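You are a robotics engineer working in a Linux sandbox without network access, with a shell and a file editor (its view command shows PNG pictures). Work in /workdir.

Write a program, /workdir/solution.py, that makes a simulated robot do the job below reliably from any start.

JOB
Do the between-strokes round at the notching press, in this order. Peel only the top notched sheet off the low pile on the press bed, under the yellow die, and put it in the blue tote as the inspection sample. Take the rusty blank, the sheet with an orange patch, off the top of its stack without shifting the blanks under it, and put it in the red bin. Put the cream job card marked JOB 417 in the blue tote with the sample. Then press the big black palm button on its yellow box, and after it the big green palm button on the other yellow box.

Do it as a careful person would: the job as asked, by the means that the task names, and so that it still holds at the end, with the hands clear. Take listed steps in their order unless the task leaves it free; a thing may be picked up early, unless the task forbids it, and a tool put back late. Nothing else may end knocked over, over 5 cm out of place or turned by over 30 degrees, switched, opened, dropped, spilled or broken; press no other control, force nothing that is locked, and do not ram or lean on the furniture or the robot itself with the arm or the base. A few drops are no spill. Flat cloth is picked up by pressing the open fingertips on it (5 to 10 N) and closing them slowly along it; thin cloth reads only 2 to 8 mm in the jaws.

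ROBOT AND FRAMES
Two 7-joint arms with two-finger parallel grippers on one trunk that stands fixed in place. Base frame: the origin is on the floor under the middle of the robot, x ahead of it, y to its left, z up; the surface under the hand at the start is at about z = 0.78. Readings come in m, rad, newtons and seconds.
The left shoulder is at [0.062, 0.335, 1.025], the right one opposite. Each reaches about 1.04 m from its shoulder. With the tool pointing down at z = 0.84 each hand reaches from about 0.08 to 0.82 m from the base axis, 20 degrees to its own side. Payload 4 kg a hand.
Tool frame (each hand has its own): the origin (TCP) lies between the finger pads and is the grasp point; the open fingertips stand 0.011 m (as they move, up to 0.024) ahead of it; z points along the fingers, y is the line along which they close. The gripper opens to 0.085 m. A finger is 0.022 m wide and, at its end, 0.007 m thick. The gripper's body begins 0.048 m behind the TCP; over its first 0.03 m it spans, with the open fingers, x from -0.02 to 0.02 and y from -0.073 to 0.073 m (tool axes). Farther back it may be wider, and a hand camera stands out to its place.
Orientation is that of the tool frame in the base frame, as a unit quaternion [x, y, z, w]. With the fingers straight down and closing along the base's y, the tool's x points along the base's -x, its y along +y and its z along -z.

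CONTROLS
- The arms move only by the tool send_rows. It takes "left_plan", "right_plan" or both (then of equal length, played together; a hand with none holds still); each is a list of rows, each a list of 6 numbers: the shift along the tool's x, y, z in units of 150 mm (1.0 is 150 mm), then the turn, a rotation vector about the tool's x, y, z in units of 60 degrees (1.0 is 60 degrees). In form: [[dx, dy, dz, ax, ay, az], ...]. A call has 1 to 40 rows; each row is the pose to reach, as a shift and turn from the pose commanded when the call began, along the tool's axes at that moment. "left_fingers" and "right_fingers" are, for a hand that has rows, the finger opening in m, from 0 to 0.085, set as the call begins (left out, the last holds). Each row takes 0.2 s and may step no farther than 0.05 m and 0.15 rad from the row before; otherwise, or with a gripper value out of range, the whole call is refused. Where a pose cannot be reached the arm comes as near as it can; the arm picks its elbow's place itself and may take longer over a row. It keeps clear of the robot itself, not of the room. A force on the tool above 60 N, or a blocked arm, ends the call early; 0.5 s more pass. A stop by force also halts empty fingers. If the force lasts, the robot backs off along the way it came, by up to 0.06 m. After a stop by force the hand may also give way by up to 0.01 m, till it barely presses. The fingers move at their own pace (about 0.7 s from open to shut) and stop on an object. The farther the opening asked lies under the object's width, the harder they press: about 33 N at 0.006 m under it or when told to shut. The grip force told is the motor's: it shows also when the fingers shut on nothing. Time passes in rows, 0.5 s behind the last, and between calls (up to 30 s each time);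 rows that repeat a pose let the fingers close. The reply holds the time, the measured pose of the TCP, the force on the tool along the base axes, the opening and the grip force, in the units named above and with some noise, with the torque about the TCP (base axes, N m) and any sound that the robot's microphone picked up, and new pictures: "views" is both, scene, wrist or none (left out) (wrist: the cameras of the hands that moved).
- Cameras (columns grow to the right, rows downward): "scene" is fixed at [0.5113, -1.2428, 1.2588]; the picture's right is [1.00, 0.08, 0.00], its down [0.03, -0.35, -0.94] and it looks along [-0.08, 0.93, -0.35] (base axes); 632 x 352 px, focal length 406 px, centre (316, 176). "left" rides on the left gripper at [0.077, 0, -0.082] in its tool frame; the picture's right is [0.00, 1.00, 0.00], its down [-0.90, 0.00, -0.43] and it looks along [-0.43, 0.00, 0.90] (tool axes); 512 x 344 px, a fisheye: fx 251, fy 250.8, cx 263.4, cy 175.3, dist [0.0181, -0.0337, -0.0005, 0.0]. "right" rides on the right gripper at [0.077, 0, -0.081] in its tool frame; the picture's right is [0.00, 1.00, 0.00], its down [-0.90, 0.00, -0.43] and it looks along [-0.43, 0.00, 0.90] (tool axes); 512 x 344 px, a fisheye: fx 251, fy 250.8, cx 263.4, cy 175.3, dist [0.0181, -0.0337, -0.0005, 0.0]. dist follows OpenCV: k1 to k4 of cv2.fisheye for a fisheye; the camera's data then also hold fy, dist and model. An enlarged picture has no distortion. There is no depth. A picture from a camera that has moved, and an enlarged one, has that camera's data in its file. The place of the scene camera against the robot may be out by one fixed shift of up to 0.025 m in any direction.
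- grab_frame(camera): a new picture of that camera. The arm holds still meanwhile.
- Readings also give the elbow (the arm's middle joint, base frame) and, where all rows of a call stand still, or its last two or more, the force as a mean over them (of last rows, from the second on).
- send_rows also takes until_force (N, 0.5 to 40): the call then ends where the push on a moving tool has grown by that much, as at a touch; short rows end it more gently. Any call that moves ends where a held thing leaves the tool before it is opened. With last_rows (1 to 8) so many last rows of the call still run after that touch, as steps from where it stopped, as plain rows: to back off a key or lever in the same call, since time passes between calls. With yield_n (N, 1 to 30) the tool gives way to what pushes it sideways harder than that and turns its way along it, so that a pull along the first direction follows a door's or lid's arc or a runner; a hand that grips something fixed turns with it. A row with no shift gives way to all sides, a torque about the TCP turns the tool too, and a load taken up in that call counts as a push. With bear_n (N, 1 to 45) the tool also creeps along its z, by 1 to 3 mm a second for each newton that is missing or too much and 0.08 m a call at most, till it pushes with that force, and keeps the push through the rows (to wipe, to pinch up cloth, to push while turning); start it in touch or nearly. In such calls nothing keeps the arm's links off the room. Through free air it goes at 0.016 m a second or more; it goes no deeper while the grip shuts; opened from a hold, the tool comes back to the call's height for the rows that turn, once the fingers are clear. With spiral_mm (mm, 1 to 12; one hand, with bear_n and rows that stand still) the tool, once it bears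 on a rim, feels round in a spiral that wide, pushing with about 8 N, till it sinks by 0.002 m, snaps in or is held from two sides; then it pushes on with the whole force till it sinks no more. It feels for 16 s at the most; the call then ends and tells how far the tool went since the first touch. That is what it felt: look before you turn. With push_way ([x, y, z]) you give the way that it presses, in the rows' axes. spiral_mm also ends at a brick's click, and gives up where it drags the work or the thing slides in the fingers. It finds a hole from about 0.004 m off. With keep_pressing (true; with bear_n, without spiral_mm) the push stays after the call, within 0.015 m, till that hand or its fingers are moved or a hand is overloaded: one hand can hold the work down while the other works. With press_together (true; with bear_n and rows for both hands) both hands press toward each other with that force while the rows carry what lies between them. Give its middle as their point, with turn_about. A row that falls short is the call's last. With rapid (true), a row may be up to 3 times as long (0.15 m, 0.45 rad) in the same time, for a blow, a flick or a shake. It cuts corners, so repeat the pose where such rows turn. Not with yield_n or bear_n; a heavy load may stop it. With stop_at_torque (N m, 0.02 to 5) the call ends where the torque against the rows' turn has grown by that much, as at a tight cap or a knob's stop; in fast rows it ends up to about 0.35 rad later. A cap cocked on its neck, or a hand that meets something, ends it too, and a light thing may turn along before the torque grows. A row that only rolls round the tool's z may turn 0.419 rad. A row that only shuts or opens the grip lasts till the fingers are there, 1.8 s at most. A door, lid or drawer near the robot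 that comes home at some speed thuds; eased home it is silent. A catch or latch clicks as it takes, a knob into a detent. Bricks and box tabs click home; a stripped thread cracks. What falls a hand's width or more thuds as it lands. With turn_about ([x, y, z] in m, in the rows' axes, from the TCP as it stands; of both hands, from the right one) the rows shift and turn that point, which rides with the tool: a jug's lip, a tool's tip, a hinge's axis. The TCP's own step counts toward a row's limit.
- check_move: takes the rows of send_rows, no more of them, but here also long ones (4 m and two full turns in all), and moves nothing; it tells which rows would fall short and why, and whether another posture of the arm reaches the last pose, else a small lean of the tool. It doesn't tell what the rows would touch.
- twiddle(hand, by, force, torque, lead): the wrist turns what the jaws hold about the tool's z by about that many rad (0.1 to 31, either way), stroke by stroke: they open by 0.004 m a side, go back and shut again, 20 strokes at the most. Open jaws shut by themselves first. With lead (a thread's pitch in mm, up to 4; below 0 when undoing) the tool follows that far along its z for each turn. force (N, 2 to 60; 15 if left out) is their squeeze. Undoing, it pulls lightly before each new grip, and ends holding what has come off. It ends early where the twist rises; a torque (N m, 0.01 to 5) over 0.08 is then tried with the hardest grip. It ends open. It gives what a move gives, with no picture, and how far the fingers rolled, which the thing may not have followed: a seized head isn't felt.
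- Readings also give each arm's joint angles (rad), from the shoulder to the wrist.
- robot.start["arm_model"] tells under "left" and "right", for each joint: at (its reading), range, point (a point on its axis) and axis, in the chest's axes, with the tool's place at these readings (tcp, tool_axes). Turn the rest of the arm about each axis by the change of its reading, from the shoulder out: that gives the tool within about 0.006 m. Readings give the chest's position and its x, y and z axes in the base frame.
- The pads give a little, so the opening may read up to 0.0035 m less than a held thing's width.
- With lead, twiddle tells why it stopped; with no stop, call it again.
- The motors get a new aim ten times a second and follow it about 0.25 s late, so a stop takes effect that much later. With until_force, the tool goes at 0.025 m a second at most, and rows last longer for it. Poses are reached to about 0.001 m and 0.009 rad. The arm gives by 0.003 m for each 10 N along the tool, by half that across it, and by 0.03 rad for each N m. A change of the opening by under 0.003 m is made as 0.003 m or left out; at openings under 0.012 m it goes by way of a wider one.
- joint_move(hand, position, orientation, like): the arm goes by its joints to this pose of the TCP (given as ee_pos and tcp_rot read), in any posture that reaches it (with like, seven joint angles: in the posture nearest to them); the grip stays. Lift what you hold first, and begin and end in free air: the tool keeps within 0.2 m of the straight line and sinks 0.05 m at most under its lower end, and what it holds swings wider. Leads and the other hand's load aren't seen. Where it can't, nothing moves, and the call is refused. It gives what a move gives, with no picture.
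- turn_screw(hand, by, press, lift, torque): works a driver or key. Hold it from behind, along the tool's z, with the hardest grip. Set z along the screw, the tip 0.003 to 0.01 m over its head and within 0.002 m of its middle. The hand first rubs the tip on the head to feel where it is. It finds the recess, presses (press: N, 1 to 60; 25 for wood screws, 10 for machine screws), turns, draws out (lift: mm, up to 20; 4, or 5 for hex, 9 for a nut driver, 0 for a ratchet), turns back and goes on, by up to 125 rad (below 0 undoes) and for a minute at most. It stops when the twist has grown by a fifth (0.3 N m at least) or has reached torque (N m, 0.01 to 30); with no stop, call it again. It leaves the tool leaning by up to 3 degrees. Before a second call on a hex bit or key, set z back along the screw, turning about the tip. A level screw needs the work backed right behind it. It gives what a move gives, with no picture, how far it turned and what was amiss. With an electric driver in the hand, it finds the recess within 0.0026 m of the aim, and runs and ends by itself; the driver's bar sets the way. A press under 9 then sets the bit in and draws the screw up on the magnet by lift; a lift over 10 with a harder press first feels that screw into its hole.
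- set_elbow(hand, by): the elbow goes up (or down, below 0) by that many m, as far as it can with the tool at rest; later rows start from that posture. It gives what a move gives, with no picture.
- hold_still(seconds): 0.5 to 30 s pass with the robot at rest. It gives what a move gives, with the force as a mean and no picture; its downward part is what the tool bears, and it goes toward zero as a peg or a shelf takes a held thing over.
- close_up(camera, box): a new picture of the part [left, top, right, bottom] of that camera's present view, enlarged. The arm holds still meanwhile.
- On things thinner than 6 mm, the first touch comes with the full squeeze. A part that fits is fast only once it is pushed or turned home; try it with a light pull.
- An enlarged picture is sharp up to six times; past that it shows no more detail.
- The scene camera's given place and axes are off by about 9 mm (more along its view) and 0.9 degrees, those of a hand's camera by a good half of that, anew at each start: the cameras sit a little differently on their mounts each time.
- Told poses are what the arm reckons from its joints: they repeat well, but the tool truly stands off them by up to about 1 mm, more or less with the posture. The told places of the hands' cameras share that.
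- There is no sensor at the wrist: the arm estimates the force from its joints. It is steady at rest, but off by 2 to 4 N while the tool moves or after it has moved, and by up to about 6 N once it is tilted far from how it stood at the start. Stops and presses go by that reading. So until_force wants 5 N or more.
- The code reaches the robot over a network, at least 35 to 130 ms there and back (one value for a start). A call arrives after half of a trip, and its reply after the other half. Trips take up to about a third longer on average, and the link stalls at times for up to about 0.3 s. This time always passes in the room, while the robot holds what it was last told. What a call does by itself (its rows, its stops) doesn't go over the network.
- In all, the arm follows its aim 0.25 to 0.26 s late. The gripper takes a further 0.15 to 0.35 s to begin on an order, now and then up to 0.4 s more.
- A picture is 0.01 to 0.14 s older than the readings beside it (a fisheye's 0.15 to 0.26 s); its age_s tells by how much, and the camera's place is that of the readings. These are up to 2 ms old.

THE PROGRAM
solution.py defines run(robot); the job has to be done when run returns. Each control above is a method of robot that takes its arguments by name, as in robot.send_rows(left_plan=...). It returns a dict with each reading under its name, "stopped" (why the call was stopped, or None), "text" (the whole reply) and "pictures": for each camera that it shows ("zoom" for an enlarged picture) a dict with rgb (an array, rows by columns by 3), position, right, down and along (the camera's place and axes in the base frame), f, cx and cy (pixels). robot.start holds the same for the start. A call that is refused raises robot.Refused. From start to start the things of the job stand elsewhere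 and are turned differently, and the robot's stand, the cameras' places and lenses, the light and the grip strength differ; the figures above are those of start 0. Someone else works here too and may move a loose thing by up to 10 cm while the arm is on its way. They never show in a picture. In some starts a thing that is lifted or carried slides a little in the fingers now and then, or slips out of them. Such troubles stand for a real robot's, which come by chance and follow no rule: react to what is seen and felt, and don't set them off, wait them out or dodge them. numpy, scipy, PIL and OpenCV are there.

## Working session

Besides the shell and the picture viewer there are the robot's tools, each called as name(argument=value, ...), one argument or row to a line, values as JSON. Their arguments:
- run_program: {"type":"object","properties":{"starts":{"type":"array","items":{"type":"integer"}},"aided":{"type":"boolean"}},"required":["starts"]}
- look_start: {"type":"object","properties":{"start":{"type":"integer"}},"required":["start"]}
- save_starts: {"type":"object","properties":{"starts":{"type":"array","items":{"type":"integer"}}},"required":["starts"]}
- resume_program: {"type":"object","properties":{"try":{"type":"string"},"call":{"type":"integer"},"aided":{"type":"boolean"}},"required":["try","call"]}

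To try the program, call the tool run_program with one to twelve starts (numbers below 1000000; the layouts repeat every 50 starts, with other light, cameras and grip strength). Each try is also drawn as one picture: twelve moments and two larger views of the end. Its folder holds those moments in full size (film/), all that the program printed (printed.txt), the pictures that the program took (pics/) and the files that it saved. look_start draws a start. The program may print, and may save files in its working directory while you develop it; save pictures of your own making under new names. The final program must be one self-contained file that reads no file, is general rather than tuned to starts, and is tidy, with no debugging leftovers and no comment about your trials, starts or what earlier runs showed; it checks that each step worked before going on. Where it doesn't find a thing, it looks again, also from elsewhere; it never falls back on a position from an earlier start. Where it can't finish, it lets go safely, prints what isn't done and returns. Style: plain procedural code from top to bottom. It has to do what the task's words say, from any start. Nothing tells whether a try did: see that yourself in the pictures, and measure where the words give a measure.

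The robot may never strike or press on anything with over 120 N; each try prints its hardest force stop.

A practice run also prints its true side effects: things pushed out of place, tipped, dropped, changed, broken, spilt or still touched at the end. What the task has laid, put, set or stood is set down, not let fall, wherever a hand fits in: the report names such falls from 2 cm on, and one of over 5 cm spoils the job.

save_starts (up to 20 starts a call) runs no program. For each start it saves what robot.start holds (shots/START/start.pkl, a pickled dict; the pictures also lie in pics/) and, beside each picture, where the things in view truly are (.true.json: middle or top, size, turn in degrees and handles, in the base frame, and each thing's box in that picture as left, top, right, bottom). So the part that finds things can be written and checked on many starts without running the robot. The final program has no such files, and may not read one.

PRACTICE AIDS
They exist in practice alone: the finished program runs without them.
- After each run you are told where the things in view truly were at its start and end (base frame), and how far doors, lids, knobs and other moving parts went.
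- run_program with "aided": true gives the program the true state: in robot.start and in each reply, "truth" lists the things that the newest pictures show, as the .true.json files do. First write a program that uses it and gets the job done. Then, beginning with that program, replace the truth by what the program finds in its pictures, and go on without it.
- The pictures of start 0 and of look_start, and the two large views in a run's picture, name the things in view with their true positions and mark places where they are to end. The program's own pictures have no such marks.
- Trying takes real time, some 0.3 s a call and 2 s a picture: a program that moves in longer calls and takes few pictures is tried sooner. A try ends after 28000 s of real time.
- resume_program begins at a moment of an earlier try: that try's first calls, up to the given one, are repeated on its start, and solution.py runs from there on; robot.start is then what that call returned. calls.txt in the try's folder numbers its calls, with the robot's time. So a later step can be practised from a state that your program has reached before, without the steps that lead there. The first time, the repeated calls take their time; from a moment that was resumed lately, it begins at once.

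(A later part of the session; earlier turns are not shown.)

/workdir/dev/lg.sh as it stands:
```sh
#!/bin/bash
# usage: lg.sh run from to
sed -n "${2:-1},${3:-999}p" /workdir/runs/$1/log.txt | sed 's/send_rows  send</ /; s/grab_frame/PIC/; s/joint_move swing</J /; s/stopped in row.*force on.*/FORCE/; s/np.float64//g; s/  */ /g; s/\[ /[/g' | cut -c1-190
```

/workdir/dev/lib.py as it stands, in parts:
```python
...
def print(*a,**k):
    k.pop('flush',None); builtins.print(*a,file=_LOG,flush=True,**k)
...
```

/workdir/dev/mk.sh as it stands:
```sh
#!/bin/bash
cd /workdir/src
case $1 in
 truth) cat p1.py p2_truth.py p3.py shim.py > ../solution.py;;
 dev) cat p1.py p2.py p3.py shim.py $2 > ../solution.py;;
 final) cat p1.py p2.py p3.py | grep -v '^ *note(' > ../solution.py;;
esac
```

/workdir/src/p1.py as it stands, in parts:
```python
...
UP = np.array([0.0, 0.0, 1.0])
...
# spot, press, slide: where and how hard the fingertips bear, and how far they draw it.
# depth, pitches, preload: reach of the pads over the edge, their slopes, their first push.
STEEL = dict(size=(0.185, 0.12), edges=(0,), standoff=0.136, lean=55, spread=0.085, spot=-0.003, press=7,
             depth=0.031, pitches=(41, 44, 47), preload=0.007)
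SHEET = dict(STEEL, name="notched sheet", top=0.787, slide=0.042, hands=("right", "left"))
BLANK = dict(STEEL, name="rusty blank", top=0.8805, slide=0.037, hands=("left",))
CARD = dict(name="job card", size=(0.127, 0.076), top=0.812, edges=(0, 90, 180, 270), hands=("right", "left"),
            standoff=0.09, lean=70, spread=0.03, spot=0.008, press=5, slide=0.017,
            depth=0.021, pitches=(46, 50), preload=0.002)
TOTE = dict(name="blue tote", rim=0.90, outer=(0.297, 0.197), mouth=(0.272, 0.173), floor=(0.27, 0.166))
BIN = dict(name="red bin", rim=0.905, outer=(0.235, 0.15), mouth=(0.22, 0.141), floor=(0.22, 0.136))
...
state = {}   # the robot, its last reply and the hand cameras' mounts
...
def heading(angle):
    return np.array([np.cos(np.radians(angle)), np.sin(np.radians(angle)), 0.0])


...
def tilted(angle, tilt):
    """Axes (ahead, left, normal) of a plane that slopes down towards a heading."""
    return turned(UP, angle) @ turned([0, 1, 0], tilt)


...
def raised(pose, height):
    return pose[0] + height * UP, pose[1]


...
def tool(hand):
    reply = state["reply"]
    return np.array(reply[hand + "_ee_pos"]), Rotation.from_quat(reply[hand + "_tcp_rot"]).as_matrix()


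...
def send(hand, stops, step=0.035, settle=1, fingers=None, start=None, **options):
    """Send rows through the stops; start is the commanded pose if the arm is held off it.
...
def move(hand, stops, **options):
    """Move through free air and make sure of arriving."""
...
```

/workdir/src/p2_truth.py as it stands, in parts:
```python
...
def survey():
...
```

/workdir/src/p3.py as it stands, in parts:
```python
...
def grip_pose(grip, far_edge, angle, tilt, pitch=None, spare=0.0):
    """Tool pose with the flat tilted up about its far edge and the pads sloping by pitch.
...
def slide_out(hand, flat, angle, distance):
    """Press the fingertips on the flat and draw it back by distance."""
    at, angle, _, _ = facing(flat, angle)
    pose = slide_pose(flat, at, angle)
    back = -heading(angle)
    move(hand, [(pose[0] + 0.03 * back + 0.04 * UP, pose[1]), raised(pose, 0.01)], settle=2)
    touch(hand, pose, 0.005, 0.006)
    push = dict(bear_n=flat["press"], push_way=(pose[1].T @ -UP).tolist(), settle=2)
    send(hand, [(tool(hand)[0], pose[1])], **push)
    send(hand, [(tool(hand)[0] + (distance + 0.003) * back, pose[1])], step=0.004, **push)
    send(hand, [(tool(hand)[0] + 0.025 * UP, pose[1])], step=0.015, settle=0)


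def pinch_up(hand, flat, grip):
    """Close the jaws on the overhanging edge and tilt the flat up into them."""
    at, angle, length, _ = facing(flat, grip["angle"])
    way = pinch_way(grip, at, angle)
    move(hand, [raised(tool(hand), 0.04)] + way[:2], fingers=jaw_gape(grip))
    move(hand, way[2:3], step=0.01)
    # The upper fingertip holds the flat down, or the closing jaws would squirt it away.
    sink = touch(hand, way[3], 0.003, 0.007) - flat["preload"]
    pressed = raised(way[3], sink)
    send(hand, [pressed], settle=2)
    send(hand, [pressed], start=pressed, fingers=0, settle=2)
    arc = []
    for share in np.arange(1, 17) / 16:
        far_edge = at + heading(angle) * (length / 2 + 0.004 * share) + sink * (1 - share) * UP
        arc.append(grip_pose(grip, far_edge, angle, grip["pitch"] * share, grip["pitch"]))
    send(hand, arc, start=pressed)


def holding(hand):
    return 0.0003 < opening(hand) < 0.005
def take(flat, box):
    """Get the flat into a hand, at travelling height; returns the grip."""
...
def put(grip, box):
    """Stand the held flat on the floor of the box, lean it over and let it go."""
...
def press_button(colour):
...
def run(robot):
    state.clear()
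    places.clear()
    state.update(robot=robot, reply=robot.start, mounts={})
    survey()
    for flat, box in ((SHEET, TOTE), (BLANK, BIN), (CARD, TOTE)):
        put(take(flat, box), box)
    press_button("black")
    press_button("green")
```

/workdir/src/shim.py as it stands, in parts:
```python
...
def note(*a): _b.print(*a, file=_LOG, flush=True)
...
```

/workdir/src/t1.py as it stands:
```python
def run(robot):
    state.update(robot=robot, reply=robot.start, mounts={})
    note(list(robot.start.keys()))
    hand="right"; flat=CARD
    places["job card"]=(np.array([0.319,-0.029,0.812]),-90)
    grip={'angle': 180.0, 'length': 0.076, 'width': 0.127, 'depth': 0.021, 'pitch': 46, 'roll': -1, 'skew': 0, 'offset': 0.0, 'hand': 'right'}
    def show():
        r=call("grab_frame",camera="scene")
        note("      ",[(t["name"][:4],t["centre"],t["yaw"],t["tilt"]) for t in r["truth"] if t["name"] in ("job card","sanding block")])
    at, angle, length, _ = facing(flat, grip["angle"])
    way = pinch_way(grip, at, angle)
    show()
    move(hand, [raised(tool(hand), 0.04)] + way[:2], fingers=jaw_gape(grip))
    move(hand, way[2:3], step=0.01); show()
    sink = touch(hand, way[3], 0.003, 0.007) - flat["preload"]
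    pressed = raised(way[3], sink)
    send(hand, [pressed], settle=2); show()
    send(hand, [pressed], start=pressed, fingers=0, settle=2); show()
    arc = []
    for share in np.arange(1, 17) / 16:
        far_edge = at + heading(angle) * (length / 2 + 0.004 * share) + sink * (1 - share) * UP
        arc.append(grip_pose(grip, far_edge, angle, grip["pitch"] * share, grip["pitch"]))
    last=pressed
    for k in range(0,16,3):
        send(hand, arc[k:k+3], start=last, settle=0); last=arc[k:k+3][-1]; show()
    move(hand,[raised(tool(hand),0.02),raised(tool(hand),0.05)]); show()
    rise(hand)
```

```bash
cd /workdir; dev/lg.sh 017_start53 | grep -v "PIC\|TRUE"; head -1 runs/017_start53/log.txt
```

```text
['stopped', 'text', 'clock', 'left_ee_pos', 'left_tcp_rot', 'left_wrist_force', 'left_ft_torque', 'left_width', 'left_grip_force', 'left_joint angles', 'left_elbow', 'right_ee_pos', 'right_t
 [('job ', [0.318, -0.029, 0.811], -90.0, 0), ('sand', [0.3, -0.029, 0.795], -90.0, 0)]
 2 242.8 r move [0.3761 -0.0293 0.8462] F [-0.4 -2.2 -0.8] w 0.03 0.0 
 3 244.4 r move [0.3542 -0.029 0.8238] F [1.2 -0.9 -0.2] w 0.03 0.1 
 [('job ', [0.318, -0.029, 0.811], -90.0, 0), ('sand', [0.3, -0.029, 0.795], -90.0, 0)]
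 5 246.3 r touch [0.3547 -0.0288 0.8177] F [1. -1. 0.3] w 0.0305 0.5 the force on the tool change
 6 247.5 r send_rows send [0.3547 -0.0287 0.8176] F [1.7 -0.7 3.5] w 0.0308 1.5 
 [('job ', [0.319, -0.029, 0.811], -90.0, 0), ('sand', [0.3, -0.029, 0.795], -90.0, 0)]
 8 249.1 r send_rows send [0.3538 -0.0283 0.8215] F [-0.3 -1.5 11.7] w 0.0185 24.8 
 [('job ', [0.319, -0.029, 0.811], -90.0, 0), ('sand', [0.3, -0.029, 0.795], -90.0, 0)]
 10 250.4 r send_rows send [0.3528 -0.0281 0.8317] F [2.4 -0.4 4.8] w 0.0132 24.6 
 [('job ', [0.317, -0.029, 0.816], -90.0, 10), ('sand', [0.299, -0.029, 0.795], -90.0, 0)]
 12 251.6 r send_rows send [0.3506 -0.0282 0.8415] F [1.8 0.3 4.6] w 0.0092 24.3 
 [('job ', [0.315, -0.029, 0.822], -90.0, 19), ('sand', [0.299, -0.029, 0.795], -90.0, 0)]
 14 252.9 r send_rows send [0.3474 -0.0291 0.8506] F [1.6 -0.9 4.3] w 0.0053 23.1 
 [('job ', [0.307, -0.029, 0.825], -89.0, 25), ('sand', [0.287, -0.029, 0.795], -89.0, 0)]
 16 254.1 r send_rows send [0.3413 -0.0289 0.8585] F [0.4 -0.7 1.2] w 0.0031 20.3 
 [('job ', [0.302, -0.029, 0.829], -90.0, 31), ('sand', [0.276, -0.029, 0.795], -88.0, 0)]
 18 255.4 r send_rows send [0.3338 -0.0296 0.866 ] F [0.5 -1. -1.3] w 0.0028 19.3 
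 [('job ', [0.296, -0.03, 0.833], -90.0, 38), ('sand', [0.27, -0.029, 0.795], -89.0, 0)]
 20 256.2 r send_rows send [0.3315 -0.0292 0.8682] F [0.3 -0.5 -1.9] w 0.0025 19.3 
 [('job ', [0.295, -0.029, 0.834], -90.0, 41), ('sand', [0.269, -0.029, 0.795], -88.0, 0)]
 22 257.4 r move [0.3318 -0.0291 0.9187] F [-0.4 -1.8 -2.2] w 0.0025 19.1 
 [('job ', [0.297, -0.029, 0.883], -90.0, 45), ('sand', [0.269, -0.029, 0.795], -88.0, 0)]
 24 260.6 r move<rise [0.3313 -0.0298 1.1298] F [0. -0.4 -1.3] w 0.0025 19.3 
['stopped', 'text', 'clock', 'left_ee_pos', 'left_tcp_rot', 'left_wrist_force', 'left_ft_torque', 'left_width', 'left_grip_force', 'left_joint angles', 'left_elbow', 'right_ee_pos', 'right_tcp_rot', 'right_wrist_force', 'right_ft_torque', 'right_width', 'right_grip_force', 'right_joint angles', 'right_elbow', "right joints allow a turn about the tool's z of", 'chest position', 'chest axes', 'truth', 'pictures', 'arm_model']
```

```bash
cd /workdir; python3 - <<'EOF'
p='/workdir/src/t1.py'; s=open(p).read()
a=s.index('    arc = []')
s=s[:a]+'''    arc = []
    for share in np.arange(1, 6) / 5:
        far_edge = at + heading(angle) * (length / 2 - 0.012 * share) + (sink * (1 - share) + 0.01 * share) * UP
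        arc.append(grip_pose(grip, far_edge, angle, grip["pitch"] * share, grip["pitch"]))
    send(hand, arc, start=pressed); show()
    move(hand,[raised(tool(hand),0.02),raised(tool(hand),0.05)]); show()
    t=[t for t in state["reply"]["truth"] if t["name"]=="job card"][0]; p,R=tool(hand); note("depth", 0.024-((R.T@(t["centre"]-p))[2]-0.038))
'''
s=s.replace("; show()\n    sink","\n    sink").replace("settle=2); show()","settle=2)")
open(p,'w').write(s)
EOF
cat src/p1.py src/p2_truth.py src/p3.py src/shim.py src/t1.py > solution.py
```

```text
(no output)
```

resume_program(
  try="runs/016_start53",
  call=100,
  aided=true,
)

```text
start 53: the program ran to its end; ended at 252 s after 10 calls; force stops 0; side effects: job card is still touched; picture: runs/018_start53/film.png
truly, at the start (base frame, m): notched sheet middle [0.819, -0.203, 0.787], turned -77.0 degrees; dispatch tote middle [0.391, -0.385, 0.84], turned -90.0 degrees; rusty blank middle [0.702, 0.234, 0.88], turned -90.0 degrees; reject bin middle [0.374, 0.365, 0.842], turned 176.0 degrees; job card middle [0.3, -0.029, 0.811], turned -90.0 degrees; black palm button middle [0.535, -0.02, 0.849], slid to -0.0 (shut 0.0, open 0.006); green palm button middle [0.535, -0.4, 0.849], slid to -0.0 (shut 0.0, open 0.006); counter reset button middle [0.515, 0.155, 0.852], slid to -0.0 (shut 0.0, open 0.005); mode selector middle [0.53, 0.25, 0.854], turned to 0.0 degrees (shut 0.0, open 60.0); stop button middle [0.52, 0.315, 0.852], slid to -0.0 (shut 0.0, open 0.005); start button middle [0.52, 0.365, 0.852], slid to -0.0 (shut 0.0, open 0.005); steel blank middle [0.702, 0.234, 0.879], turned -91.0 degrees; steel blank middle [0.702, 0.234, 0.879], turned -91.0 degrees; steel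 blank middle [0.702, 0.234, 0.878], turned -91.0 degrees; steel blank middle [0.703, 0.234, 0.877], turned -91.0 degrees; steel blank middle [0.701, 0.235, 0.875], turned -92.0 degrees
truly, at the end (base frame, m): dispatch tote middle [0.391, -0.385, 0.84], turned -90.0 degrees; rusty blank middle [0.369, 0.366, 0.784], turned -94.0 degrees; reject bin middle [0.374, 0.365, 0.843], turned 176.0 degrees; job card middle [0.318, -0.029, 0.897], turned -90.0 degrees; black palm button middle [0.535, -0.02, 0.849], slid to -0.0 (shut 0.0, open 0.006); sanding block middle [0.304, -0.029, 0.795], turned -90.0 degrees; counter reset button middle [0.515, 0.155, 0.852], slid to -0.0 (shut 0.0, open 0.005); emergency stop knob middle [0.535, 0.43, 0.869], slid to 0.0 (shut 0.0, open 0.008); mode selector middle [0.53, 0.25, 0.854], turned to 0.0 degrees (shut 0.0, open 60.0); start button middle [0.52, 0.365, 0.852], slid to -0.0 (shut 0.0, open 0.005); stop button middle [0.52, 0.315, 0.852], slid to -0.0 (shut 0.0, open 0.005); marker pen middle [0.35, 0.65, 0.789], turned -82.0 degrees; big spanner middle [0.255, 0.674, 0.785], turned -88.0 degrees; steel blank middle [0.701, 0.234, 0.879], turned -91.0 degrees; steel blank middle [0.701, 0.234, 0.879], turned -91.0 degrees; steel blank middle [0.701, 0.234, 0.878], turned -91.0 degrees
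truly, parts that move: black palm button slides from 0 (shut) to 6 (open) mm: -0 at the start, -0 to -0 on the way, -0 at the end; green palm button slides from 0 (shut) to 6 (open) mm: -0 at the start, -0 to -0 on the way, -0 at the end; counter reset button slides from 0 (shut) to 5 (open) mm: -0 at the start, -0 to -0 on the way, -0 at the end; mode selector turns from 0 (shut) to 60 (open) degrees: 0 at the start, 0 to 0 on the way, 0 at the end; stop button slides from 0 (shut) to 5 (open) mm: -0 at the start, -0 to -0 on the way, -0 at the end; start button slides from 0 (shut) to 5 (open) mm: -0 at the start, -0 to -0 on the way, -0 at the end; emergency stop knob slides from 0 (shut) to 8 (open) mm: 0 at the start, 0 to 0 on the way, 0 at the end
```

```bash
cd /workdir; dev/lg.sh 018_start53 2 | grep -v "PIC\|TRUE"
```

```text
 [('job ', [0.318, -0.029, 0.811], -90.0, 0), ('sand', [0.3, -0.029, 0.795], -90.0, 0)]
 2 242.8 r move [0.376 -0.0289 0.8466] F [-0.6 -2.1 -1.1] w 0.03 0.0 
 3 244.4 r move [0.3549 -0.0292 0.8235] F [1. -1.1 -0.3] w 0.03 0.1 
 4 246.2 r touch [0.3548 -0.0291 0.8177] F [0.5 -1.1 0.3] w 0.03 0.4 the force on the tool change
 5 247.4 r send_rows send [0.3543 -0.029 0.8174] F [0.1 -1.6 3.1] w 0.0308 1.6 
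 6 248.9 r send_rows send [0.3531 -0.0287 0.8217] F [-1.1 -1.8 12. ] w 0.0185 24.8 
 7 250.7 r send_rows send [0.3474 -0.0292 0.8784] F [0.7 1.1 -2.6] w 0.0025 19.1 
 [('job ', [0.317, -0.029, 0.847], -90.0, 46), ('sand', [0.304, -0.029, 0.795], -90.0, 0)]
 9 251.9 r move [0.3472 -0.029 0.9287] F [-1.4 -0.8 -0.9] w 0.0025 18.9 
 [('job ', [0.318, -0.029, 0.897], -90.0, 46), ('sand', [0.304, -0.029, 0.795], -90.0, 0)]
depth 0.018909267472304772
```

```bash
cd /workdir; python3 - <<'EOF'
p='/workdir/src/p3.py'; s=open(p).read()
s=s.replace('''    for share in np.arange(1, 17) / 16:
        far_edge = at + heading(angle) * (length / 2 + 0.004 * share) + sink * (1 - share) * UP
''','''    drift = tilted(angle, 0) @ flat["drift"]
    for share in np.arange(1, flat["rows"] + 1) / flat["rows"]:
        far_edge = at + heading(angle) * length / 2 + share * drift + (1 - share) * sink * UP
''')
s=s.replace('''    survey()
    for flat, box in ((SHEET, TOTE), (BLANK, BIN), (CARD, TOTE)):
        put(take(flat, box), box)
    press_button("black")
    press_button("green")
''','''    try:
        survey()
        for flat, box in ((SHEET, TOTE), (BLANK, BIN), (CARD, TOTE)):
            put(take(flat, box), box)
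        press_button("black")
        press_button("green")
    except RuntimeError as trouble:
        note("FAILED", trouble)
        print(trouble)
''')
open(p,'w').write(s)
p='/workdir/src/p1.py'; s=open(p).read()
s=s.replace("pitches=(41, 44, 47), preload=0.007)","pitches=(41, 44, 47), preload=0.007, rows=16, drift=(0.004, 0, 0))").replace("preload=0.002)","preload=0.002, rows=5, drift=(-0.012, 0, 0.01))")
s=s.replace("their slopes, their first push.\n","their slopes, their first push.\n# rows, drift: how long the tilting up takes and where the far edge goes meanwhile.\n")
open(p,'w').write(s)
EOF
dev/mk.sh truth
```

```text
(no output)
```

run_program(
  starts=[91,52,68,92,70,99,78,66],
  aided=true,
)

```text
start 91: the program ran to its end; ended at 96 s after 49 calls; force stops 0; side effects: notched is still touched; picture: runs/019_start91/film.png
truly, at the start (base frame, m): notched sheet middle [0.819, -0.103, 0.787], turned -77.0 degrees; dispatch tote middle [0.461, -0.138, 0.84], turned 180.0 degrees; rusty blank middle [0.702, 0.334, 0.88], turned -90.0 degrees; reject bin middle [0.353, 0.472, 0.842], turned 90.0 degrees; job card middle [0.3, 0.054, 0.811], turned -90.0 degrees; black palm button middle [0.535, 0.08, 0.849], slid to -0.0 (shut 0.0, open 0.006); green palm button middle [0.535, -0.3, 0.849], slid to -0.0 (shut 0.0, open 0.006); counter reset button middle [0.515, 0.255, 0.852], slid to -0.0 (shut 0.0, open 0.005); mains isolator middle [0.43, -0.78, 0.863], turned to 90.0 degrees (shut 0.0, open 90.0); sanding block middle [0.3, 0.054, 0.795], turned -90.0 degrees; mode selector middle [0.53, 0.35, 0.854], turned to 0.0 degrees (shut 0.0, open 60.0)
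truly, at the end (base frame, m): notched sheet middle [0.398, -0.521, 1.107], turned -180.0 degrees; dispatch tote middle [0.461, -0.138, 0.84], turned 180.0 degrees; rusty blank middle [0.702, 0.334, 0.88], turned -90.0 degrees; reject bin middle [0.353, 0.472, 0.842], turned 90.0 degrees; job card middle [0.3, 0.054, 0.811], turned -90.0 degrees; black palm button middle [0.535, 0.08, 0.849], slid to -0.0 (shut 0.0, open 0.006); green palm button middle [0.535, -0.3, 0.849], slid to -0.0 (shut 0.0, open 0.006); emergency stop knob middle [0.535, 0.53, 0.869], slid to 0.0 (shut 0.0, open 0.008); start button middle [0.52, 0.465, 0.852], slid to -0.0 (shut 0.0, open 0.005); stop button middle [0.52, 0.415, 0.852], slid to -0.0 (shut 0.0, open 0.005); mode selector middle [0.53, 0.35, 0.854], turned to 0.0 degrees (shut 0.0, open 60.0); mains isolator middle [0.43, -0.78, 0.863], turned to 90.0 degrees (shut 0.0, open 90.0); counter reset button middle [0.515, 0.255, 0.852], slid to -0.0 (shut 0.0, open 0.005); steel blank middle [0.702, 0.334, 0.879], turned -91.0 degrees; steel blank middle [0.702, 0.334, 0.879], turned -91.0 degrees; steel blank middle [0.702, 0.335, 0.876], turned -91.0 degrees
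truly, parts that move: black palm button slides from 0 (shut) to 6 (open) mm: -0 at the start, -0 to -0 on the way, -0 at the end; green palm button slides from 0 (shut) to 6 (open) mm: -0 at the start, -0 to -0 on the way, -0 at the end; counter reset button slides from 0 (shut) to 5 (open) mm: -0 at the start, -0 to -0 on the way, -0 at the end; mains isolator turns from 0 (shut) to 90 (open) degrees: 90 at the start, 90 to 90 on the way, 90 at the end; mode selector turns from 0 (shut) to 60 (open) degrees: 0 at the start, 0 to 0 on the way, 0 at the end; stop button slides from 0 (shut) to 5 (open) mm: -0 at the start, -0 to -0 on the way, -0 at the end; start button slides from 0 (shut) to 5 (open) mm: -0 at the start, -0 to -0 on the way, -0 at the end; emergency stop knob slides from 0 (shut) to 8 (open) mm: 0 at the start, 0 to 0 on the way, 0 at the end
the right arm found no way to its work

start 52: the program ran to its end; ended at 186 s after 77 calls; force stops 0; side effects: none; picture: runs/019_start52/film.png
truly, at the start (base frame, m): notched sheet middle [0.819, -0.203, 0.787], turned -77.0 degrees; dispatch tote middle [0.374, -0.329, 0.84], turned 85.0 degrees; rusty blank middle [0.702, 0.234, 0.88], turned -90.0 degrees; reject bin middle [0.333, 0.248, 0.842], turned 3.0 degrees; job card middle [0.3, -0.071, 0.811], turned -90.0 degrees; black palm button middle [0.535, -0.02, 0.849], slid to -0.0 (shut 0.0, open 0.006); green palm button middle [0.535, -0.4, 0.849], slid to -0.0 (shut 0.0, open 0.006); counter reset button middle [0.515, 0.155, 0.852], slid to -0.0 (shut 0.0, open 0.005); mode selector middle [0.53, 0.25, 0.854], turned to 0.0 degrees (shut 0.0, open 60.0); stop button middle [0.52, 0.315, 0.852], slid to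 -0.0 (shut 0.0, open 0.005)
truly, at the end (base frame, m): notched sheet middle [0.394, -0.331, 0.784], turned -95.0 degrees; dispatch tote middle [0.374, -0.329, 0.84], turned 85.0 degrees; rusty blank middle [0.329, 0.247, 0.784], turned -87.0 degrees; reject bin middle [0.333, 0.248, 0.843], turned 3.0 degrees; job card middle [0.3, -0.071, 0.811], turned -90.0 degrees; black palm button middle [0.535, -0.02, 0.849], slid to -0.0 (shut 0.0, open 0.006); green palm button middle [0.535, -0.4, 0.849], slid to -0.0 (shut 0.0, open 0.006); emergency stop knob middle [0.535, 0.43, 0.869], slid to 0.0 (shut 0.0, open 0.008); start button middle [0.52, 0.365, 0.852], slid to -0.0 (shut 0.0, open 0.005); stop button middle [0.52, 0.315, 0.852], slid to -0.0 (shut 0.0, open 0.005); marker pen middle [0.35, 0.65, 0.789], turned -82.0 degrees; mode selector middle [0.53, 0.25, 0.854], turned to 0.0 degrees (shut 0.0, open 60.0); big spanner middle [0.255, 0.674, 0.785], turned -88.0 degrees
truly, parts that move: black palm button slides from 0 (shut) to 6 (open) mm: -0 at the start, -0 to -0 on the way, -0 at the end; green palm button slides from 0 (shut) to 6 (open) mm: -0 at the start, -0 to -0 on the way, -0 at the end; counter reset button slides from 0 (shut) to 5 (open) mm: -0 at the start, -0 to -0 on the way, -0 at the end; mode selector turns from 0 (shut) to 60 (open) degrees: 0 at the start, 0 to 0 on the way, 0 at the end; stop button slides from 0 (shut) to 5 (open) mm: -0 at the start, -0 to -0 on the way, -0 at the end; start button slides from 0 (shut) to 5 (open) mm: -0 at the start, -0 to -0 on the way, -0 at the end; emergency stop knob slides from 0 (shut) to 8 (open) mm: 0 at the start, 0 to 0 on the way, 0 at the end; shank nut turns from 0 (shut) to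 360 (open) degrees: 0 at the start, 0 to 0 on the way, 0 at the end
the right arm found no way to its work

start 68: the program ran to its end; ended at 315 s after 139 calls; force stops 0; side effects: none; picture: runs/019_start68/film.png
truly, at the start (base frame, m): notched sheet middle [0.819, -0.203, 0.787], turned -77.0 degrees; dispatch tote middle [0.344, -0.536, 0.84], turned -75.0 degrees; rusty blank middle [0.702, 0.234, 0.88], turned -90.0 degrees; reject bin middle [0.272, -0.035, 0.842], turned 177.0 degrees; job card middle [0.3, -0.232, 0.811], turned -90.0 degrees; black palm button middle [0.535, -0.02, 0.849], slid to -0.0 (shut 0.0, open 0.006); green palm button middle [0.535, -0.4, 0.849], slid to -0.0 (shut 0.0, open 0.006); counter reset button middle [0.515, 0.155, 0.852], slid to -0.0 (shut 0.0, open 0.005); mode selector middle [0.53, 0.25, 0.854], turned to 0.0 degrees (shut 0.0, open 60.0); stop button middle [0.52, 0.315, 0.852], slid to -0.0 (shut 0.0, open 0.005)
truly, at the end (base frame, m): notched sheet middle [0.365, -0.532, 0.784], turned -75.0 degrees; dispatch tote middle [0.344, -0.536, 0.84], turned -75.0 degrees; rusty blank middle [0.275, -0.036, 0.784], turned -93.0 degrees; reject bin middle [0.273, -0.035, 0.843], turned 177.0 degrees; job card middle [0.361, -0.598, 0.786], turned 15.0 degrees; black palm button middle [0.535, -0.02, 0.849], slid to -0.0 (shut 0.0, open 0.006); green palm button middle [0.535, -0.4, 0.849], slid to -0.0 (shut 0.0, open 0.006); emergency stop knob middle [0.535, 0.43, 0.869], slid to 0.0 (shut 0.0, open 0.008); stop button middle [0.52, 0.315, 0.852], slid to -0.0 (shut 0.0, open 0.005); marker pen middle [0.35, 0.65, 0.789], turned -82.0 degrees; mode selector middle [0.53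, 0.25, 0.854], turned to 0.0 degrees (shut 0.0, open 60.0); sanding block middle [0.305, -0.233, 0.795], turned -90.0 degrees; shank nut middle [0.939, -0.249, 1.039], turned to 0.0 degrees (shut 0.0, open 360.0); big spanner middle [0.255, 0.674, 0.785], turned -88.0 degrees
truly, parts that move: black palm button slides from 0 (shut) to 6 (open) mm: -0 at the start, -0 to 6 on the way, -0 at the end; green palm button slides from 0 (shut) to 6 (open) mm: -0 at the start, -0 to 4 on the way, -0 at the end; counter reset button slides from 0 (shut) to 5 (open) mm: -0 at the start, -0 to -0 on the way, -0 at the end; mode selector turns from 0 (shut) to 60 (open) degrees: 0 at the start, 0 to 0 on the way, 0 at the end; stop button slides from 0 (shut) to 5 (open) mm: -0 at the start, -0 to -0 on the way, -0 at the end; start button slides from 0 (shut) to 5 (open) mm: -0 at the start, -0 to -0 on the way, -0 at the end; emergency stop knob slides from 0 (shut) to 8 (open) mm: 0 at the start, 0 to 0 on the way, 0 at the end; shank nut turns from 0 (shut) to 360 (open) degrees: 0 at the start, 0 to 0 on the way, 0 at the end

start 92: the program ran to its end; ended at 151 s after 78 calls; force stops 0; side effects: blank stained is still touched; picture: runs/019_start92/film.png
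truly, at the start (base frame, m): notched sheet middle [0.819, -0.153, 0.787], turned -77.0 degrees; dispatch tote middle [0.338, -0.63, 0.84], turned 164.0 degrees; rusty blank middle [0.702, 0.284, 0.88], turned -90.0 degrees; reject bin middle [0.46, -0.102, 0.842], turned 84.0 degrees; job card middle [0.3, -0.27, 0.811], turned -90.0 degrees; black palm button middle [0.535, 0.03, 0.849], slid to -0.0 (shut 0.0, open 0.006); green palm button middle [0.535, -0.35, 0.849], slid to -0.0 (shut 0.0, open 0.006); counter reset button middle [0.515, 0.205, 0.852], slid to -0.0 (shut 0.0, open 0.005); mode selector middle [0.53, 0.3, 0.854], turned to 0.0 degrees (shut 0.0, open 60.0); sanding block middle [0.3, -0.27, 0.795], turned -90.0 degrees
truly, at the end (base frame, m): notched sheet middle [0.33, -0.646, 0.784], turned 166.0 degrees; dispatch tote middle [0.338, -0.63, 0.84], turned 164.0 degrees; rusty blank middle [0.402, 0.519, 1.114], turned 0.0 degrees; reject bin middle [0.46, -0.102, 0.842], turned 84.0 degrees; job card middle [0.3, -0.27, 0.811], turned -90.0 degrees; black palm button middle [0.535, 0.03, 0.849], slid to -0.0 (shut 0.0, open 0.006); green palm button middle [0.535, -0.35, 0.849], slid to -0.0 (shut 0.0, open 0.006); emergency stop knob middle [0.535, 0.48, 0.869], slid to 0.0 (shut 0.0, open 0.008); start button middle [0.52, 0.415, 0.852], slid to -0.0 (shut 0.0, open 0.005); stop button middle [0.52, 0.365, 0.852], slid to -0.0 (shut 0.0, open 0.005); mode selector middle [0.53, 0.3, 0.854], turned to 0.0 degrees (shut 0.0, open 60.0); marker pen middle [0.35, 0.7, 0.789], turned -82.0 degrees; mains isolator middle [0.43, -0.83, 0.863], turned to 90.0 degrees (shut 0.0, open 90.0)
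truly, parts that move: black palm button slides from 0 (shut) to 6 (open) mm: -0 at the start, -0 to -0 on the way, -0 at the end; green palm button slides from 0 (shut) to 6 (open) mm: -0 at the start, -0 to -0 on the way, -0 at the end; counter reset button slides from 0 (shut) to 5 (open) mm: -0 at the start, -0 to -0 on the way, -0 at the end; mode selector turns from 0 (shut) to 60 (open) degrees: 0 at the start, 0 to 0 on the way, 0 at the end; stop button slides from 0 (shut) to 5 (open) mm: -0 at the start, -0 to -0 on the way, -0 at the end; start button slides from 0 (shut) to 5 (open) mm: -0 at the start, -0 to -0 on the way, -0 at the end; emergency stop knob slides from 0 (shut) to 8 (open) mm: 0 at the start, 0 to 0 on the way, 0 at the end; mains isolator turns from 0 (shut) to 90 (open) degrees: 90 at the start, 90 to 90 on the way, 90 at the end
the left arm found no way to its work

start 70: the program ran to its end; ended at 307 s after 140 calls; force stops 0; side effects: none; picture: runs/019_start70/film.png
truly, at the start (base frame, m): notched sheet middle [0.919, -0.053, 0.787], turned -77.0 degrees; dispatch tote middle [0.432, -0.331, 0.84], turned -61.0 degrees; rusty blank middle [0.802, 0.384, 0.88], turned -90.0 degrees; reject bin middle [0.375, 0.369, 0.842], turned 4.0 degrees; job card middle [0.4, 0.136, 0.811], turned -90.0 degrees; black palm button middle [0.635, 0.13, 0.849], slid to -0.0 (shut 0.0, open 0.006); green palm button middle [0.635, -0.25, 0.849], slid to -0.0 (shut 0.0, open 0.006); counter reset button middle [0.615, 0.305, 0.852], slid to -0.0 (shut 0.0, open 0.005); mode selector middle [0.63, 0.4, 0.854], turned to 0.0 degrees (shut 0.0, open 60.0); stop button middle [0.62, 0.465, 0.852], slid to -0.0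 (shut 0.0, open 0.005); sanding block middle [0.4, 0.136, 0.795], turned -90.0 degrees; start button middle [0.62, 0.515, 0.852], slid to -0.0 (shut 0.0, open 0.005); emergency stop knob middle [0.635, 0.58, 0.869], slid to 0.0 (shut 0.0, open 0.008); steel blank middle [0.802, 0.384, 0.879], turned -91.0 degrees; steel blank middle [0.802, 0.384, 0.878], turned -91.0 degrees; steel blank middle [0.801, 0.385, 0.875], turned -92.0 degrees
truly, at the end (base frame, m): notched sheet middle [0.449, -0.323, 0.784], turned -61.0 degrees; dispatch tote middle [0.432, -0.331, 0.84], turned -61.0 degrees; rusty blank middle [0.373, 0.369, 0.784], turned -86.0 degrees; reject bin middle [0.376, 0.369, 0.843], turned 4.0 degrees; job card middle [0.446, -0.322, 0.786], turned -151.0 degrees; black palm button middle [0.635, 0.13, 0.849], slid to -0.0 (shut 0.0, open 0.006); green palm button middle [0.635, -0.25, 0.849], slid to -0.0 (shut 0.0, open 0.006); emergency stop knob middle [0.635, 0.58, 0.869], slid to 0.0 (shut 0.0, open 0.008); start button middle [0.62, 0.515, 0.852], slid to -0.0 (shut 0.0, open 0.005); stop button middle [0.62, 0.465, 0.852], slid to -0.0 (shut 0.0, open 0.005); mode selector middle [0.63, 0.4, 0.854], turned to 0.0 degrees (shut 0.0, open 60.0); counter reset button middle [0.615, 0.305, 0.852], slid to -0.0 (shut 0.0, open 0.005)
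truly, parts that move: black palm button slides from 0 (shut) to 6 (open) mm: -0 at the start, -0 to 6 on the way, -0 at the end; green palm button slides from 0 (shut) to 6 (open) mm: -0 at the start, -0 to 6 on the way, -0 at the end; counter reset button slides from 0 (shut) to 5 (open) mm: -0 at the start, -0 to -0 on the way, -0 at the end; mode selector turns from 0 (shut) to 60 (open) degrees: 0 at the start, 0 to 0 on the way, 0 at the end; stop button slides from 0 (shut) to 5 (open) mm: -0 at the start, -0 to -0 on the way, -0 at the end; start button slides from 0 (shut) to 5 (open) mm: -0 at the start, -0 to -0 on the way, -0 at the end; emergency stop knob slides from 0 (shut) to 8 (open) mm: 0 at the start, 0 to 0 on the way, 0 at the end; mains isolator turns from 0 (shut) to 90 (open) degrees: 90 at the start, 90 to 90 on the way, 90 at the end

start 99: the program ran to its end; ended at 195 s after 77 calls; force stops 0; side effects: none; picture: runs/019_start99/film.png
truly, at the start (base frame, m): notched sheet middle [0.819, -0.203, 0.787], turned -77.0 degrees; dispatch tote middle [0.423, -0.225, 0.841], turned 99.0 degrees; rusty blank middle [0.702, 0.234, 0.88], turned -90.0 degrees; reject bin middle [0.348, 0.35, 0.842], turned -99.0 degrees; job card middle [0.3, 0.033, 0.811], turned -90.0 degrees; black palm button middle [0.535, -0.02, 0.849], slid to -0.0 (shut 0.0, open 0.006); green palm button middle [0.535, -0.4, 0.849], slid to -0.0 (shut 0.0, open 0.006); counter reset button middle [0.515, 0.155, 0.852], slid to -0.0 (shut 0.0, open 0.005); mode selector middle [0.53, 0.25, 0.854], turned to 0.0 degrees (shut 0.0, open 60.0); sanding block middle [0.3, 0.033, 0.795], turned -90.0 degrees; stop button middle [0.52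, 0.315, 0.852], slid to -0.0 (shut 0.0, open 0.005)
truly, at the end (base frame, m): notched sheet middle [0.443, -0.222, 0.786], turned -81.0 degrees; dispatch tote middle [0.423, -0.225, 0.841], turned 99.0 degrees; rusty blank middle [0.349, 0.351, 0.784], turned -9.0 degrees; reject bin middle [0.348, 0.351, 0.843], turned -99.0 degrees; job card middle [0.3, 0.033, 0.811], turned -90.0 degrees; black palm button middle [0.535, -0.02, 0.849], slid to -0.0 (shut 0.0, open 0.006); green palm button middle [0.535, -0.4, 0.849], slid to -0.0 (shut 0.0, open 0.006); emergency stop knob middle [0.535, 0.43, 0.869], slid to 0.0 (shut 0.0, open 0.008); start button middle [0.52, 0.365, 0.852], slid to -0.0 (shut 0.0, open 0.005); stop button middle [0.52, 0.315, 0.852], slid to -0.0 (shut 0.0, open 0.005); marker pen middle [0.35, 0.65, 0.789], turned -82.0 degrees; mode selector middle [0.53, 0.25, 0.854], turned to 0.0 degrees (shut 0.0, open 60.0); big spanner middle [0.255, 0.674, 0.785], turned -88.0 degrees
truly, parts that move: black palm button slides from 0 (shut) to 6 (open) mm: -0 at the start, -0 to -0 on the way, -0 at the end; green palm button slides from 0 (shut) to 6 (open) mm: -0 at the start, -0 to -0 on the way, -0 at the end; counter reset button slides from 0 (shut) to 5 (open) mm: -0 at the start, -0 to -0 on the way, -0 at the end; mode selector turns from 0 (shut) to 60 (open) degrees: 0 at the start, 0 to 0 on the way, 0 at the end; stop button slides from 0 (shut) to 5 (open) mm: -0 at the start, -0 to -0 on the way, -0 at the end; start button slides from 0 (shut) to 5 (open) mm: -0 at the start, -0 to -0 on the way, -0 at the end; emergency stop knob slides from 0 (shut) to 8 (open) mm: 0 at the start, 0 to 0 on the way, 0 at the end; shank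 nut turns from 0 (shut) to 360 (open) degrees: 0 at the start, 0 to 0 on the way, 0 at the end
the right arm found no way to its work

start 78: the program ran to its end; ended at 82 s after 32 calls; force stops 0; side effects: notched was pushed out of place; notched is still touched; notched is still touched; picture: runs/019_start78/film.png
truly, at the start (base frame, m): notched sheet middle [0.869, -0.203, 0.787], turned -77.0 degrees; dispatch tote middle [0.402, -0.673, 0.84], turned 63.0 degrees; rusty blank middle [0.752, 0.234, 0.88], turned -90.0 degrees; reject bin middle [0.355, -0.013, 0.843], turned 174.0 degrees; job card middle [0.35, -0.319, 0.811], turned -90.0 degrees; black palm button middle [0.585, -0.02, 0.849], slid to -0.0 (shut 0.0, open 0.006); green palm button middle [0.585, -0.4, 0.849], slid to -0.0 (shut 0.0, open 0.006); counter reset button middle [0.565, 0.155, 0.852], slid to -0.0 (shut 0.0, open 0.005); mode selector middle [0.58, 0.25, 0.854], turned to 0.0 degrees (shut 0.0, open 60.0); steel blank middle [0.752, 0.234, 0.879], turned -91.0 degrees; steel blank middle [0.752, 0.234, 0.879], turned -91.0 degrees; steel blank middle [0.752, 0.234, 0.878], turned -91.0 degrees; steel blank middle [0.751, 0.235, 0.875], turned -92.0 degrees; steel blank middle [0.752, 0.235, 0.876], turned -91.0 degrees; stop button middle [0.57, 0.315, 0.852], slid to -0.0 (shut 0.0, open 0.005); sanding block middle [0.35, -0.319, 0.795], turned -90.0 degrees
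truly, at the end (base frame, m): notched sheet middle [0.852, -0.21, 0.833], turned -75.0 degrees; dispatch tote middle [0.402, -0.673, 0.84], turned 63.0 degrees; rusty blank middle [0.752, 0.234, 0.88], turned -90.0 degrees; reject bin middle [0.355, -0.013, 0.843], turned 174.0 degrees; job card middle [0.35, -0.319, 0.811], turned -90.0 degrees; black palm button middle [0.585, -0.02, 0.849], slid to -0.0 (shut 0.0, open 0.006); green palm button middle [0.585, -0.4, 0.849], slid to -0.0 (shut 0.0, open 0.006); notched sheet middle [0.872, -0.196, 0.813], turned -80.0 degrees; notched sheet middle [0.874, -0.198, 0.814], turned -79.0 degrees; notched sheet middle [0.877, -0.199, 0.814], turned -78.0 degrees; notched sheet middle [0.874, -0.194, 0.813], turned -81.0 degrees; notched sheet middle [0.876, -0.196, 0.813], turned -80.0 degrees; notched sheet middle [0.88, -0.199, 0.814], turned -78.0 degrees; notched sheet middle [0.879, -0.197, 0.813], turned -79.0 degrees; notched sheet middle [0.862, -0.195, 0.78], turned -82.0 degrees; steel blank middle [1.017, -0.206, 0.915], turned -90.0 degrees
truly, parts that move: black palm button slides from 0 (shut) to 6 (open) mm: -0 at the start, -0 to -0 on the way, -0 at the end; green palm button slides from 0 (shut) to 6 (open) mm: -0 at the start, -0 to -0 on the way, -0 at the end; counter reset button slides from 0 (shut) to 5 (open) mm: -0 at the start, -0 to -0 on the way, -0 at the end; mode selector turns from 0 (shut) to 60 (open) degrees: 0 at the start, 0 to 0 on the way, 0 at the end; stop button slides from 0 (shut) to 5 (open) mm: -0 at the start, -0 to -0 on the way, -0 at the end; start button slides from 0 (shut) to 5 (open) mm: -0 at the start, -0 to -0 on the way, -0 at the end; emergency stop knob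 slides from 0 (shut) to 8 (open) mm: 0 at the start, 0 to 0 on the way, 0 at the end; shank nut turns from 0 (shut) to 360 (open) degrees: 0 at the start, 0 to 0 on the way, 0 at the end
not held

start 66: the program ran to its end; ended at 283 s after 127 calls; force stops 0; side effects: none; picture: runs/019_start66/film.png
truly, at the start (base frame, m): notched sheet middle [0.819, -0.153, 0.787], turned -77.0 degrees; dispatch tote middle [0.301, -0.246, 0.84], turned -88.0 degrees; rusty blank middle [0.702, 0.284, 0.88], turned -90.0 degrees; reject bin middle [0.339, 0.317, 0.842], turned -9.0 degrees; job card middle [0.3, 0.0, 0.811], turned -90.0 degrees; black palm button middle [0.535, 0.03, 0.849], slid to -0.0 (shut 0.0, open 0.006); green palm button middle [0.535, -0.35, 0.849], slid to -0.0 (shut 0.0, open 0.006); counter reset button middle [0.515, 0.205, 0.852], slid to -0.0 (shut 0.0, open 0.005); sanding block middle [0.3, 0.0, 0.795], turned -90.0 degrees; mode selector middle [0.53, 0.3, 0.854], turned to 0.0 degrees (shut 0.0, open 60.0); stop button middle [0.52, 0.365, 0.852], slid to -0.0 (shut 0.0, open 0.005)
truly, at the end (base frame, m): notched sheet middle [0.316, -0.246, 0.784], turned -88.0 degrees; dispatch tote middle [0.301, -0.246, 0.84], turned -88.0 degrees; rusty blank middle [0.336, 0.318, 0.784], turned -99.0 degrees; reject bin middle [0.339, 0.317, 0.843], turned -9.0 degrees; job card middle [0.256, -0.265, 0.786], turned -88.0 degrees; black palm button middle [0.535, 0.03, 0.849], slid to -0.0 (shut 0.0, open 0.006); green palm button middle [0.535, -0.35, 0.849], slid to -0.0 (shut 0.0, open 0.006); emergency stop knob middle [0.535, 0.48, 0.869], slid to 0.0 (shut 0.0, open 0.008); start button middle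 [0.52, 0.415, 0.852], slid to -0.0 (shut 0.0, open 0.005); stop button middle [0.52, 0.365, 0.852], slid to -0.0 (shut 0.0, open 0.005); mode selector middle [0.53, 0.3, 0.854], turned to 0.0 degrees (shut 0.0, open 60.0); marker pen middle [0.35, 0.7, 0.789], turned -82.0 degrees; shank nut middle [0.939, -0.199, 1.039], turned to 0.0 degrees (shut 0.0, open 360.0)
truly, parts that move: black palm button slides from 0 (shut) to 6 (open) mm: -0 at the start, -0 to 6 on the way, -0 at the end; green palm button slides from 0 (shut) to 6 (open) mm: -0 at the start, -0 to 4 on the way, -0 at the end; counter reset button slides from 0 (shut) to 5 (open) mm: -0 at the start, -0 to -0 on the way, -0 at the end; mode selector turns from 0 (shut) to 60 (open) degrees: 0 at the start, 0 to 0 on the way, 0 at the end; stop button slides from 0 (shut) to 5 (open) mm: -0 at the start, -0 to -0 on the way, -0 at the end; start button slides from 0 (shut) to 5 (open) mm: -0 at the start, -0 to -0 on the way, -0 at the end; emergency stop knob slides from 0 (shut) to 8 (open) mm: 0 at the start, 0 to 0 on the way, 0 at the end; mains isolator turns from 0 (shut) to 90 (open) degrees: 90 at the start, 90 to 90 on the way, 90 at the end
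```

```bash
cd /workdir; dev/lg.sh 019_start78 20; for s in 91 52 92 99; do echo == $s; grep -c REFUSED runs/019_start$s/log.txt; dev/lg.sh 019_start$s | grep -v REFUSED| tail -5;  done; grep -h REFUSED runs/019*/log.txt | sort | uniq -c; grep -h "BUTTON" runs/019*/log.txt; grep "press_b" runs/019_start68/log.txt | tail -4 | cut -c1-200
```

```text
 19 54.1 r PIC find_flat<take [0.7367 -0.2335 0.8965] F [-2.3 0.4 -0.3] w 0.0851 0.0 
 20 56.5 r move<slide_out [0.8682 -0.2024 0.8128] F [-1.8 0. -0.9] w 0.0851 0.1 
 21 59.0 r touch<slide_out [0.8695 -0.203 0.801 ] F [-2.1 0.9 1.8] w 0.0851 0.9 the force on the tool change
 22 60.3 r slide_out<take [0.8695 -0.2029 0.8006] F [-2.6 0.3 6.8] w 0.0857 0.4 
 23 63.7 r slide_out<take [0.8272 -0.2129 0.8005] F [-0.1 2.1 6.9] w 0.0851 0.3 
 24 64.8 r slide_out<take [0.8254 -0.2129 0.8187] F [-2.2 0.6 -0.1] w 0.0851 0.0 
 25 66.5 r move<take [0.7358 -0.2342 0.8974] F [-2.6 1.2 0.1] w 0.0851 0.0 
 26 66.5 r PIC find_flat<take [0.7358 -0.2342 0.8974] F [-2.6 1.2 0.1] w 0.0851 0.0 
 TRUE notched sheet [0.832, -0.212, 0.787] -76.0 tilt 0
MOVED notched sheet (array([0.869, -0.203, 0.787]), -77.0) [0.832 -0.212 0.787] -76.0
 27 71.4 r move<pinch_up [0.7551 -0.2313 0.8207] F [-1.7 -0.3 -0.3] w 0.0347 0.0 
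 28 73.2 r move<pinch_up [0.7849 -0.2232 0.7945] F [-2.4 -0.5 0.8] w 0.0347 0.0 
 29 75.5 r touch<pinch_up [0.7863 -0.2233 0.7864] F [-2.4 0.8 1.8] w 0.0353 0.7 the force on the tool change
 30 76.7 r pinch_up<take [0.7856 -0.2239 0.7855] F [-2.2 0.9 6.9] w 0.0356 3.8 
 31 78.3 r pinch_up<take [0.7876 -0.2237 0.7923] F [-4.4 1.2 11.1] w 0.0229 36.1 
 32 82.3 r pinch_up<take [0.8099 -0.2226 0.8592] F [-4.9 -4. 0.1] w 0.0059 34.7 
FAILED not held
== 91
12
 35 85.5 r move<take [0.724 -0.1492 0.9211] F [2. 1. -2.8] w 0.0007 30.5 
 36 88.4 r move<rise [0.6209 -0.1492 1.131 ] F [0.6 0. -0.3] w 0.0007 30.5 
PUT 1 62 True [(3.33), (3.53)]
 37 94.3 r J travel<put [0.4203 -0.5205 1.1701] F [0. 0.5 -1.5] w 0.0007 30.6 [0.5 0.4 1.7 1.4 2.6 -1.7 -2.1] 
FAILED the right arm found no way to its work
== 52
0
 TRUE rusty blank [0.329, 0.247, 0.784] -87.0 tilt 0
GRIP {'angle': 180.0, 'length': 0.076, 'width': 0.127, 'depth': 0.021, 'pitch': 46, 'roll': -1, 'skew': 0, 'offset': 0.0, 'hand': 'right'} [(5.45), (5.76), (6.42), (6.6), (7.08)]
 76 184.7 l J travel<use_only [0.42 0.52 1.1704] F [0.7 0.3 -0.4] w 0.0159 0.0 [1.5 -0.4 1.6 1.4 0.4 1.6 0.1] 
 77 185.6 r J travel<take [0.42 -0.5205 1.1702] F [0.7 -0.3 -1.3] w 0.0159 0.1 [0.5 0.4 1.7 1.4 2.6 -1.7 -2.1] 
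FAILED the right arm found no way to its work
== 92
12
 64 144.0 l move<take [0.6417 0.2571 1.0036] F [0.7 -0.8 -1.9] w 0.0009 25.5 
 65 145.9 l move<rise [0.62 0.2558 1.1301] F [1.2 0.2 -0.9] w 0.0009 25.6 
PUT 1 66 True [(3.36), (3.57)]
 66 150.2 l J travel<put [0.4198 0.5196 1.1698] F [-0.1 -1. -1.2] w 0.0009 25.8 [1.5 -0.3 1.7 1.4 0.3 1.6 0.2] 
FAILED the left arm found no way to its work
== 99
0
 TRUE rusty blank [0.349, 0.351, 0.784] -9.0 tilt 0
GRIP {'angle': 180.0, 'length': 0.076, 'width': 0.127, 'depth': 0.021, 'pitch': 46, 'roll': -1, 'skew': 0, 'offset': 0.0, 'hand': 'right'} [(4.96), (5.0), (5.05), (5.14), (5.28), (5.57), (5.
 76 194.0 l J travel<use_only [0.4201 0.5197 1.17 ] F [0.3 1.4 2.2] w 0.016 0.0 [1.5 -0.4 1.6 1.4 0.3 1.6 0.2] 
 77 195.0 r J travel<take [0.4203 -0.5199 1.1704] F [-1.1 -0.4 -0.7] w 0.016 0.0 [-1.4 0.8 -2. 1.3 -2.3 -1.8 2.8] 
FAILED the right arm found no way to its work
     27    REFUSED joint_move it found no way there; nothing moved
BUTTON [ 0.     -0.0001 -0.0032] False
BUTTON [-0.0007  0.0011 -0.0039] True
BUTTON [ 0.0002  0.0006 -0.0043] False
BUTTON [ 0.0003  0.0002 -0.0044] True
BUTTON [ 0.     -0.0005 -0.0045] False
BUTTON [ 0.     -0.0001 -0.0039] False
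135 304.0 r grab_frame find_button<press_button [ 0.4853 -0.4009  0.9972] F [1.2 2.8 0.3] w 0.0851 0.1  
136 306.1 r send_rows  send<move<press_button [ 0.5346 -0.3995  0.8932] F [2.9 2.5 2.1] w 0.0 17.7  
137 312.1 r send_rows  send<press_button [ 0.5353 -0.3998  0.8768] F [0.  0.8 6.2] w 0.0 13.4  the force on the tool change heard: click
138 313.3 r send_rows  send<press_button [ 0.5344 -0.4009  0.9092] F [0.2 2.8 0.6] w 0.0 18.4  
```

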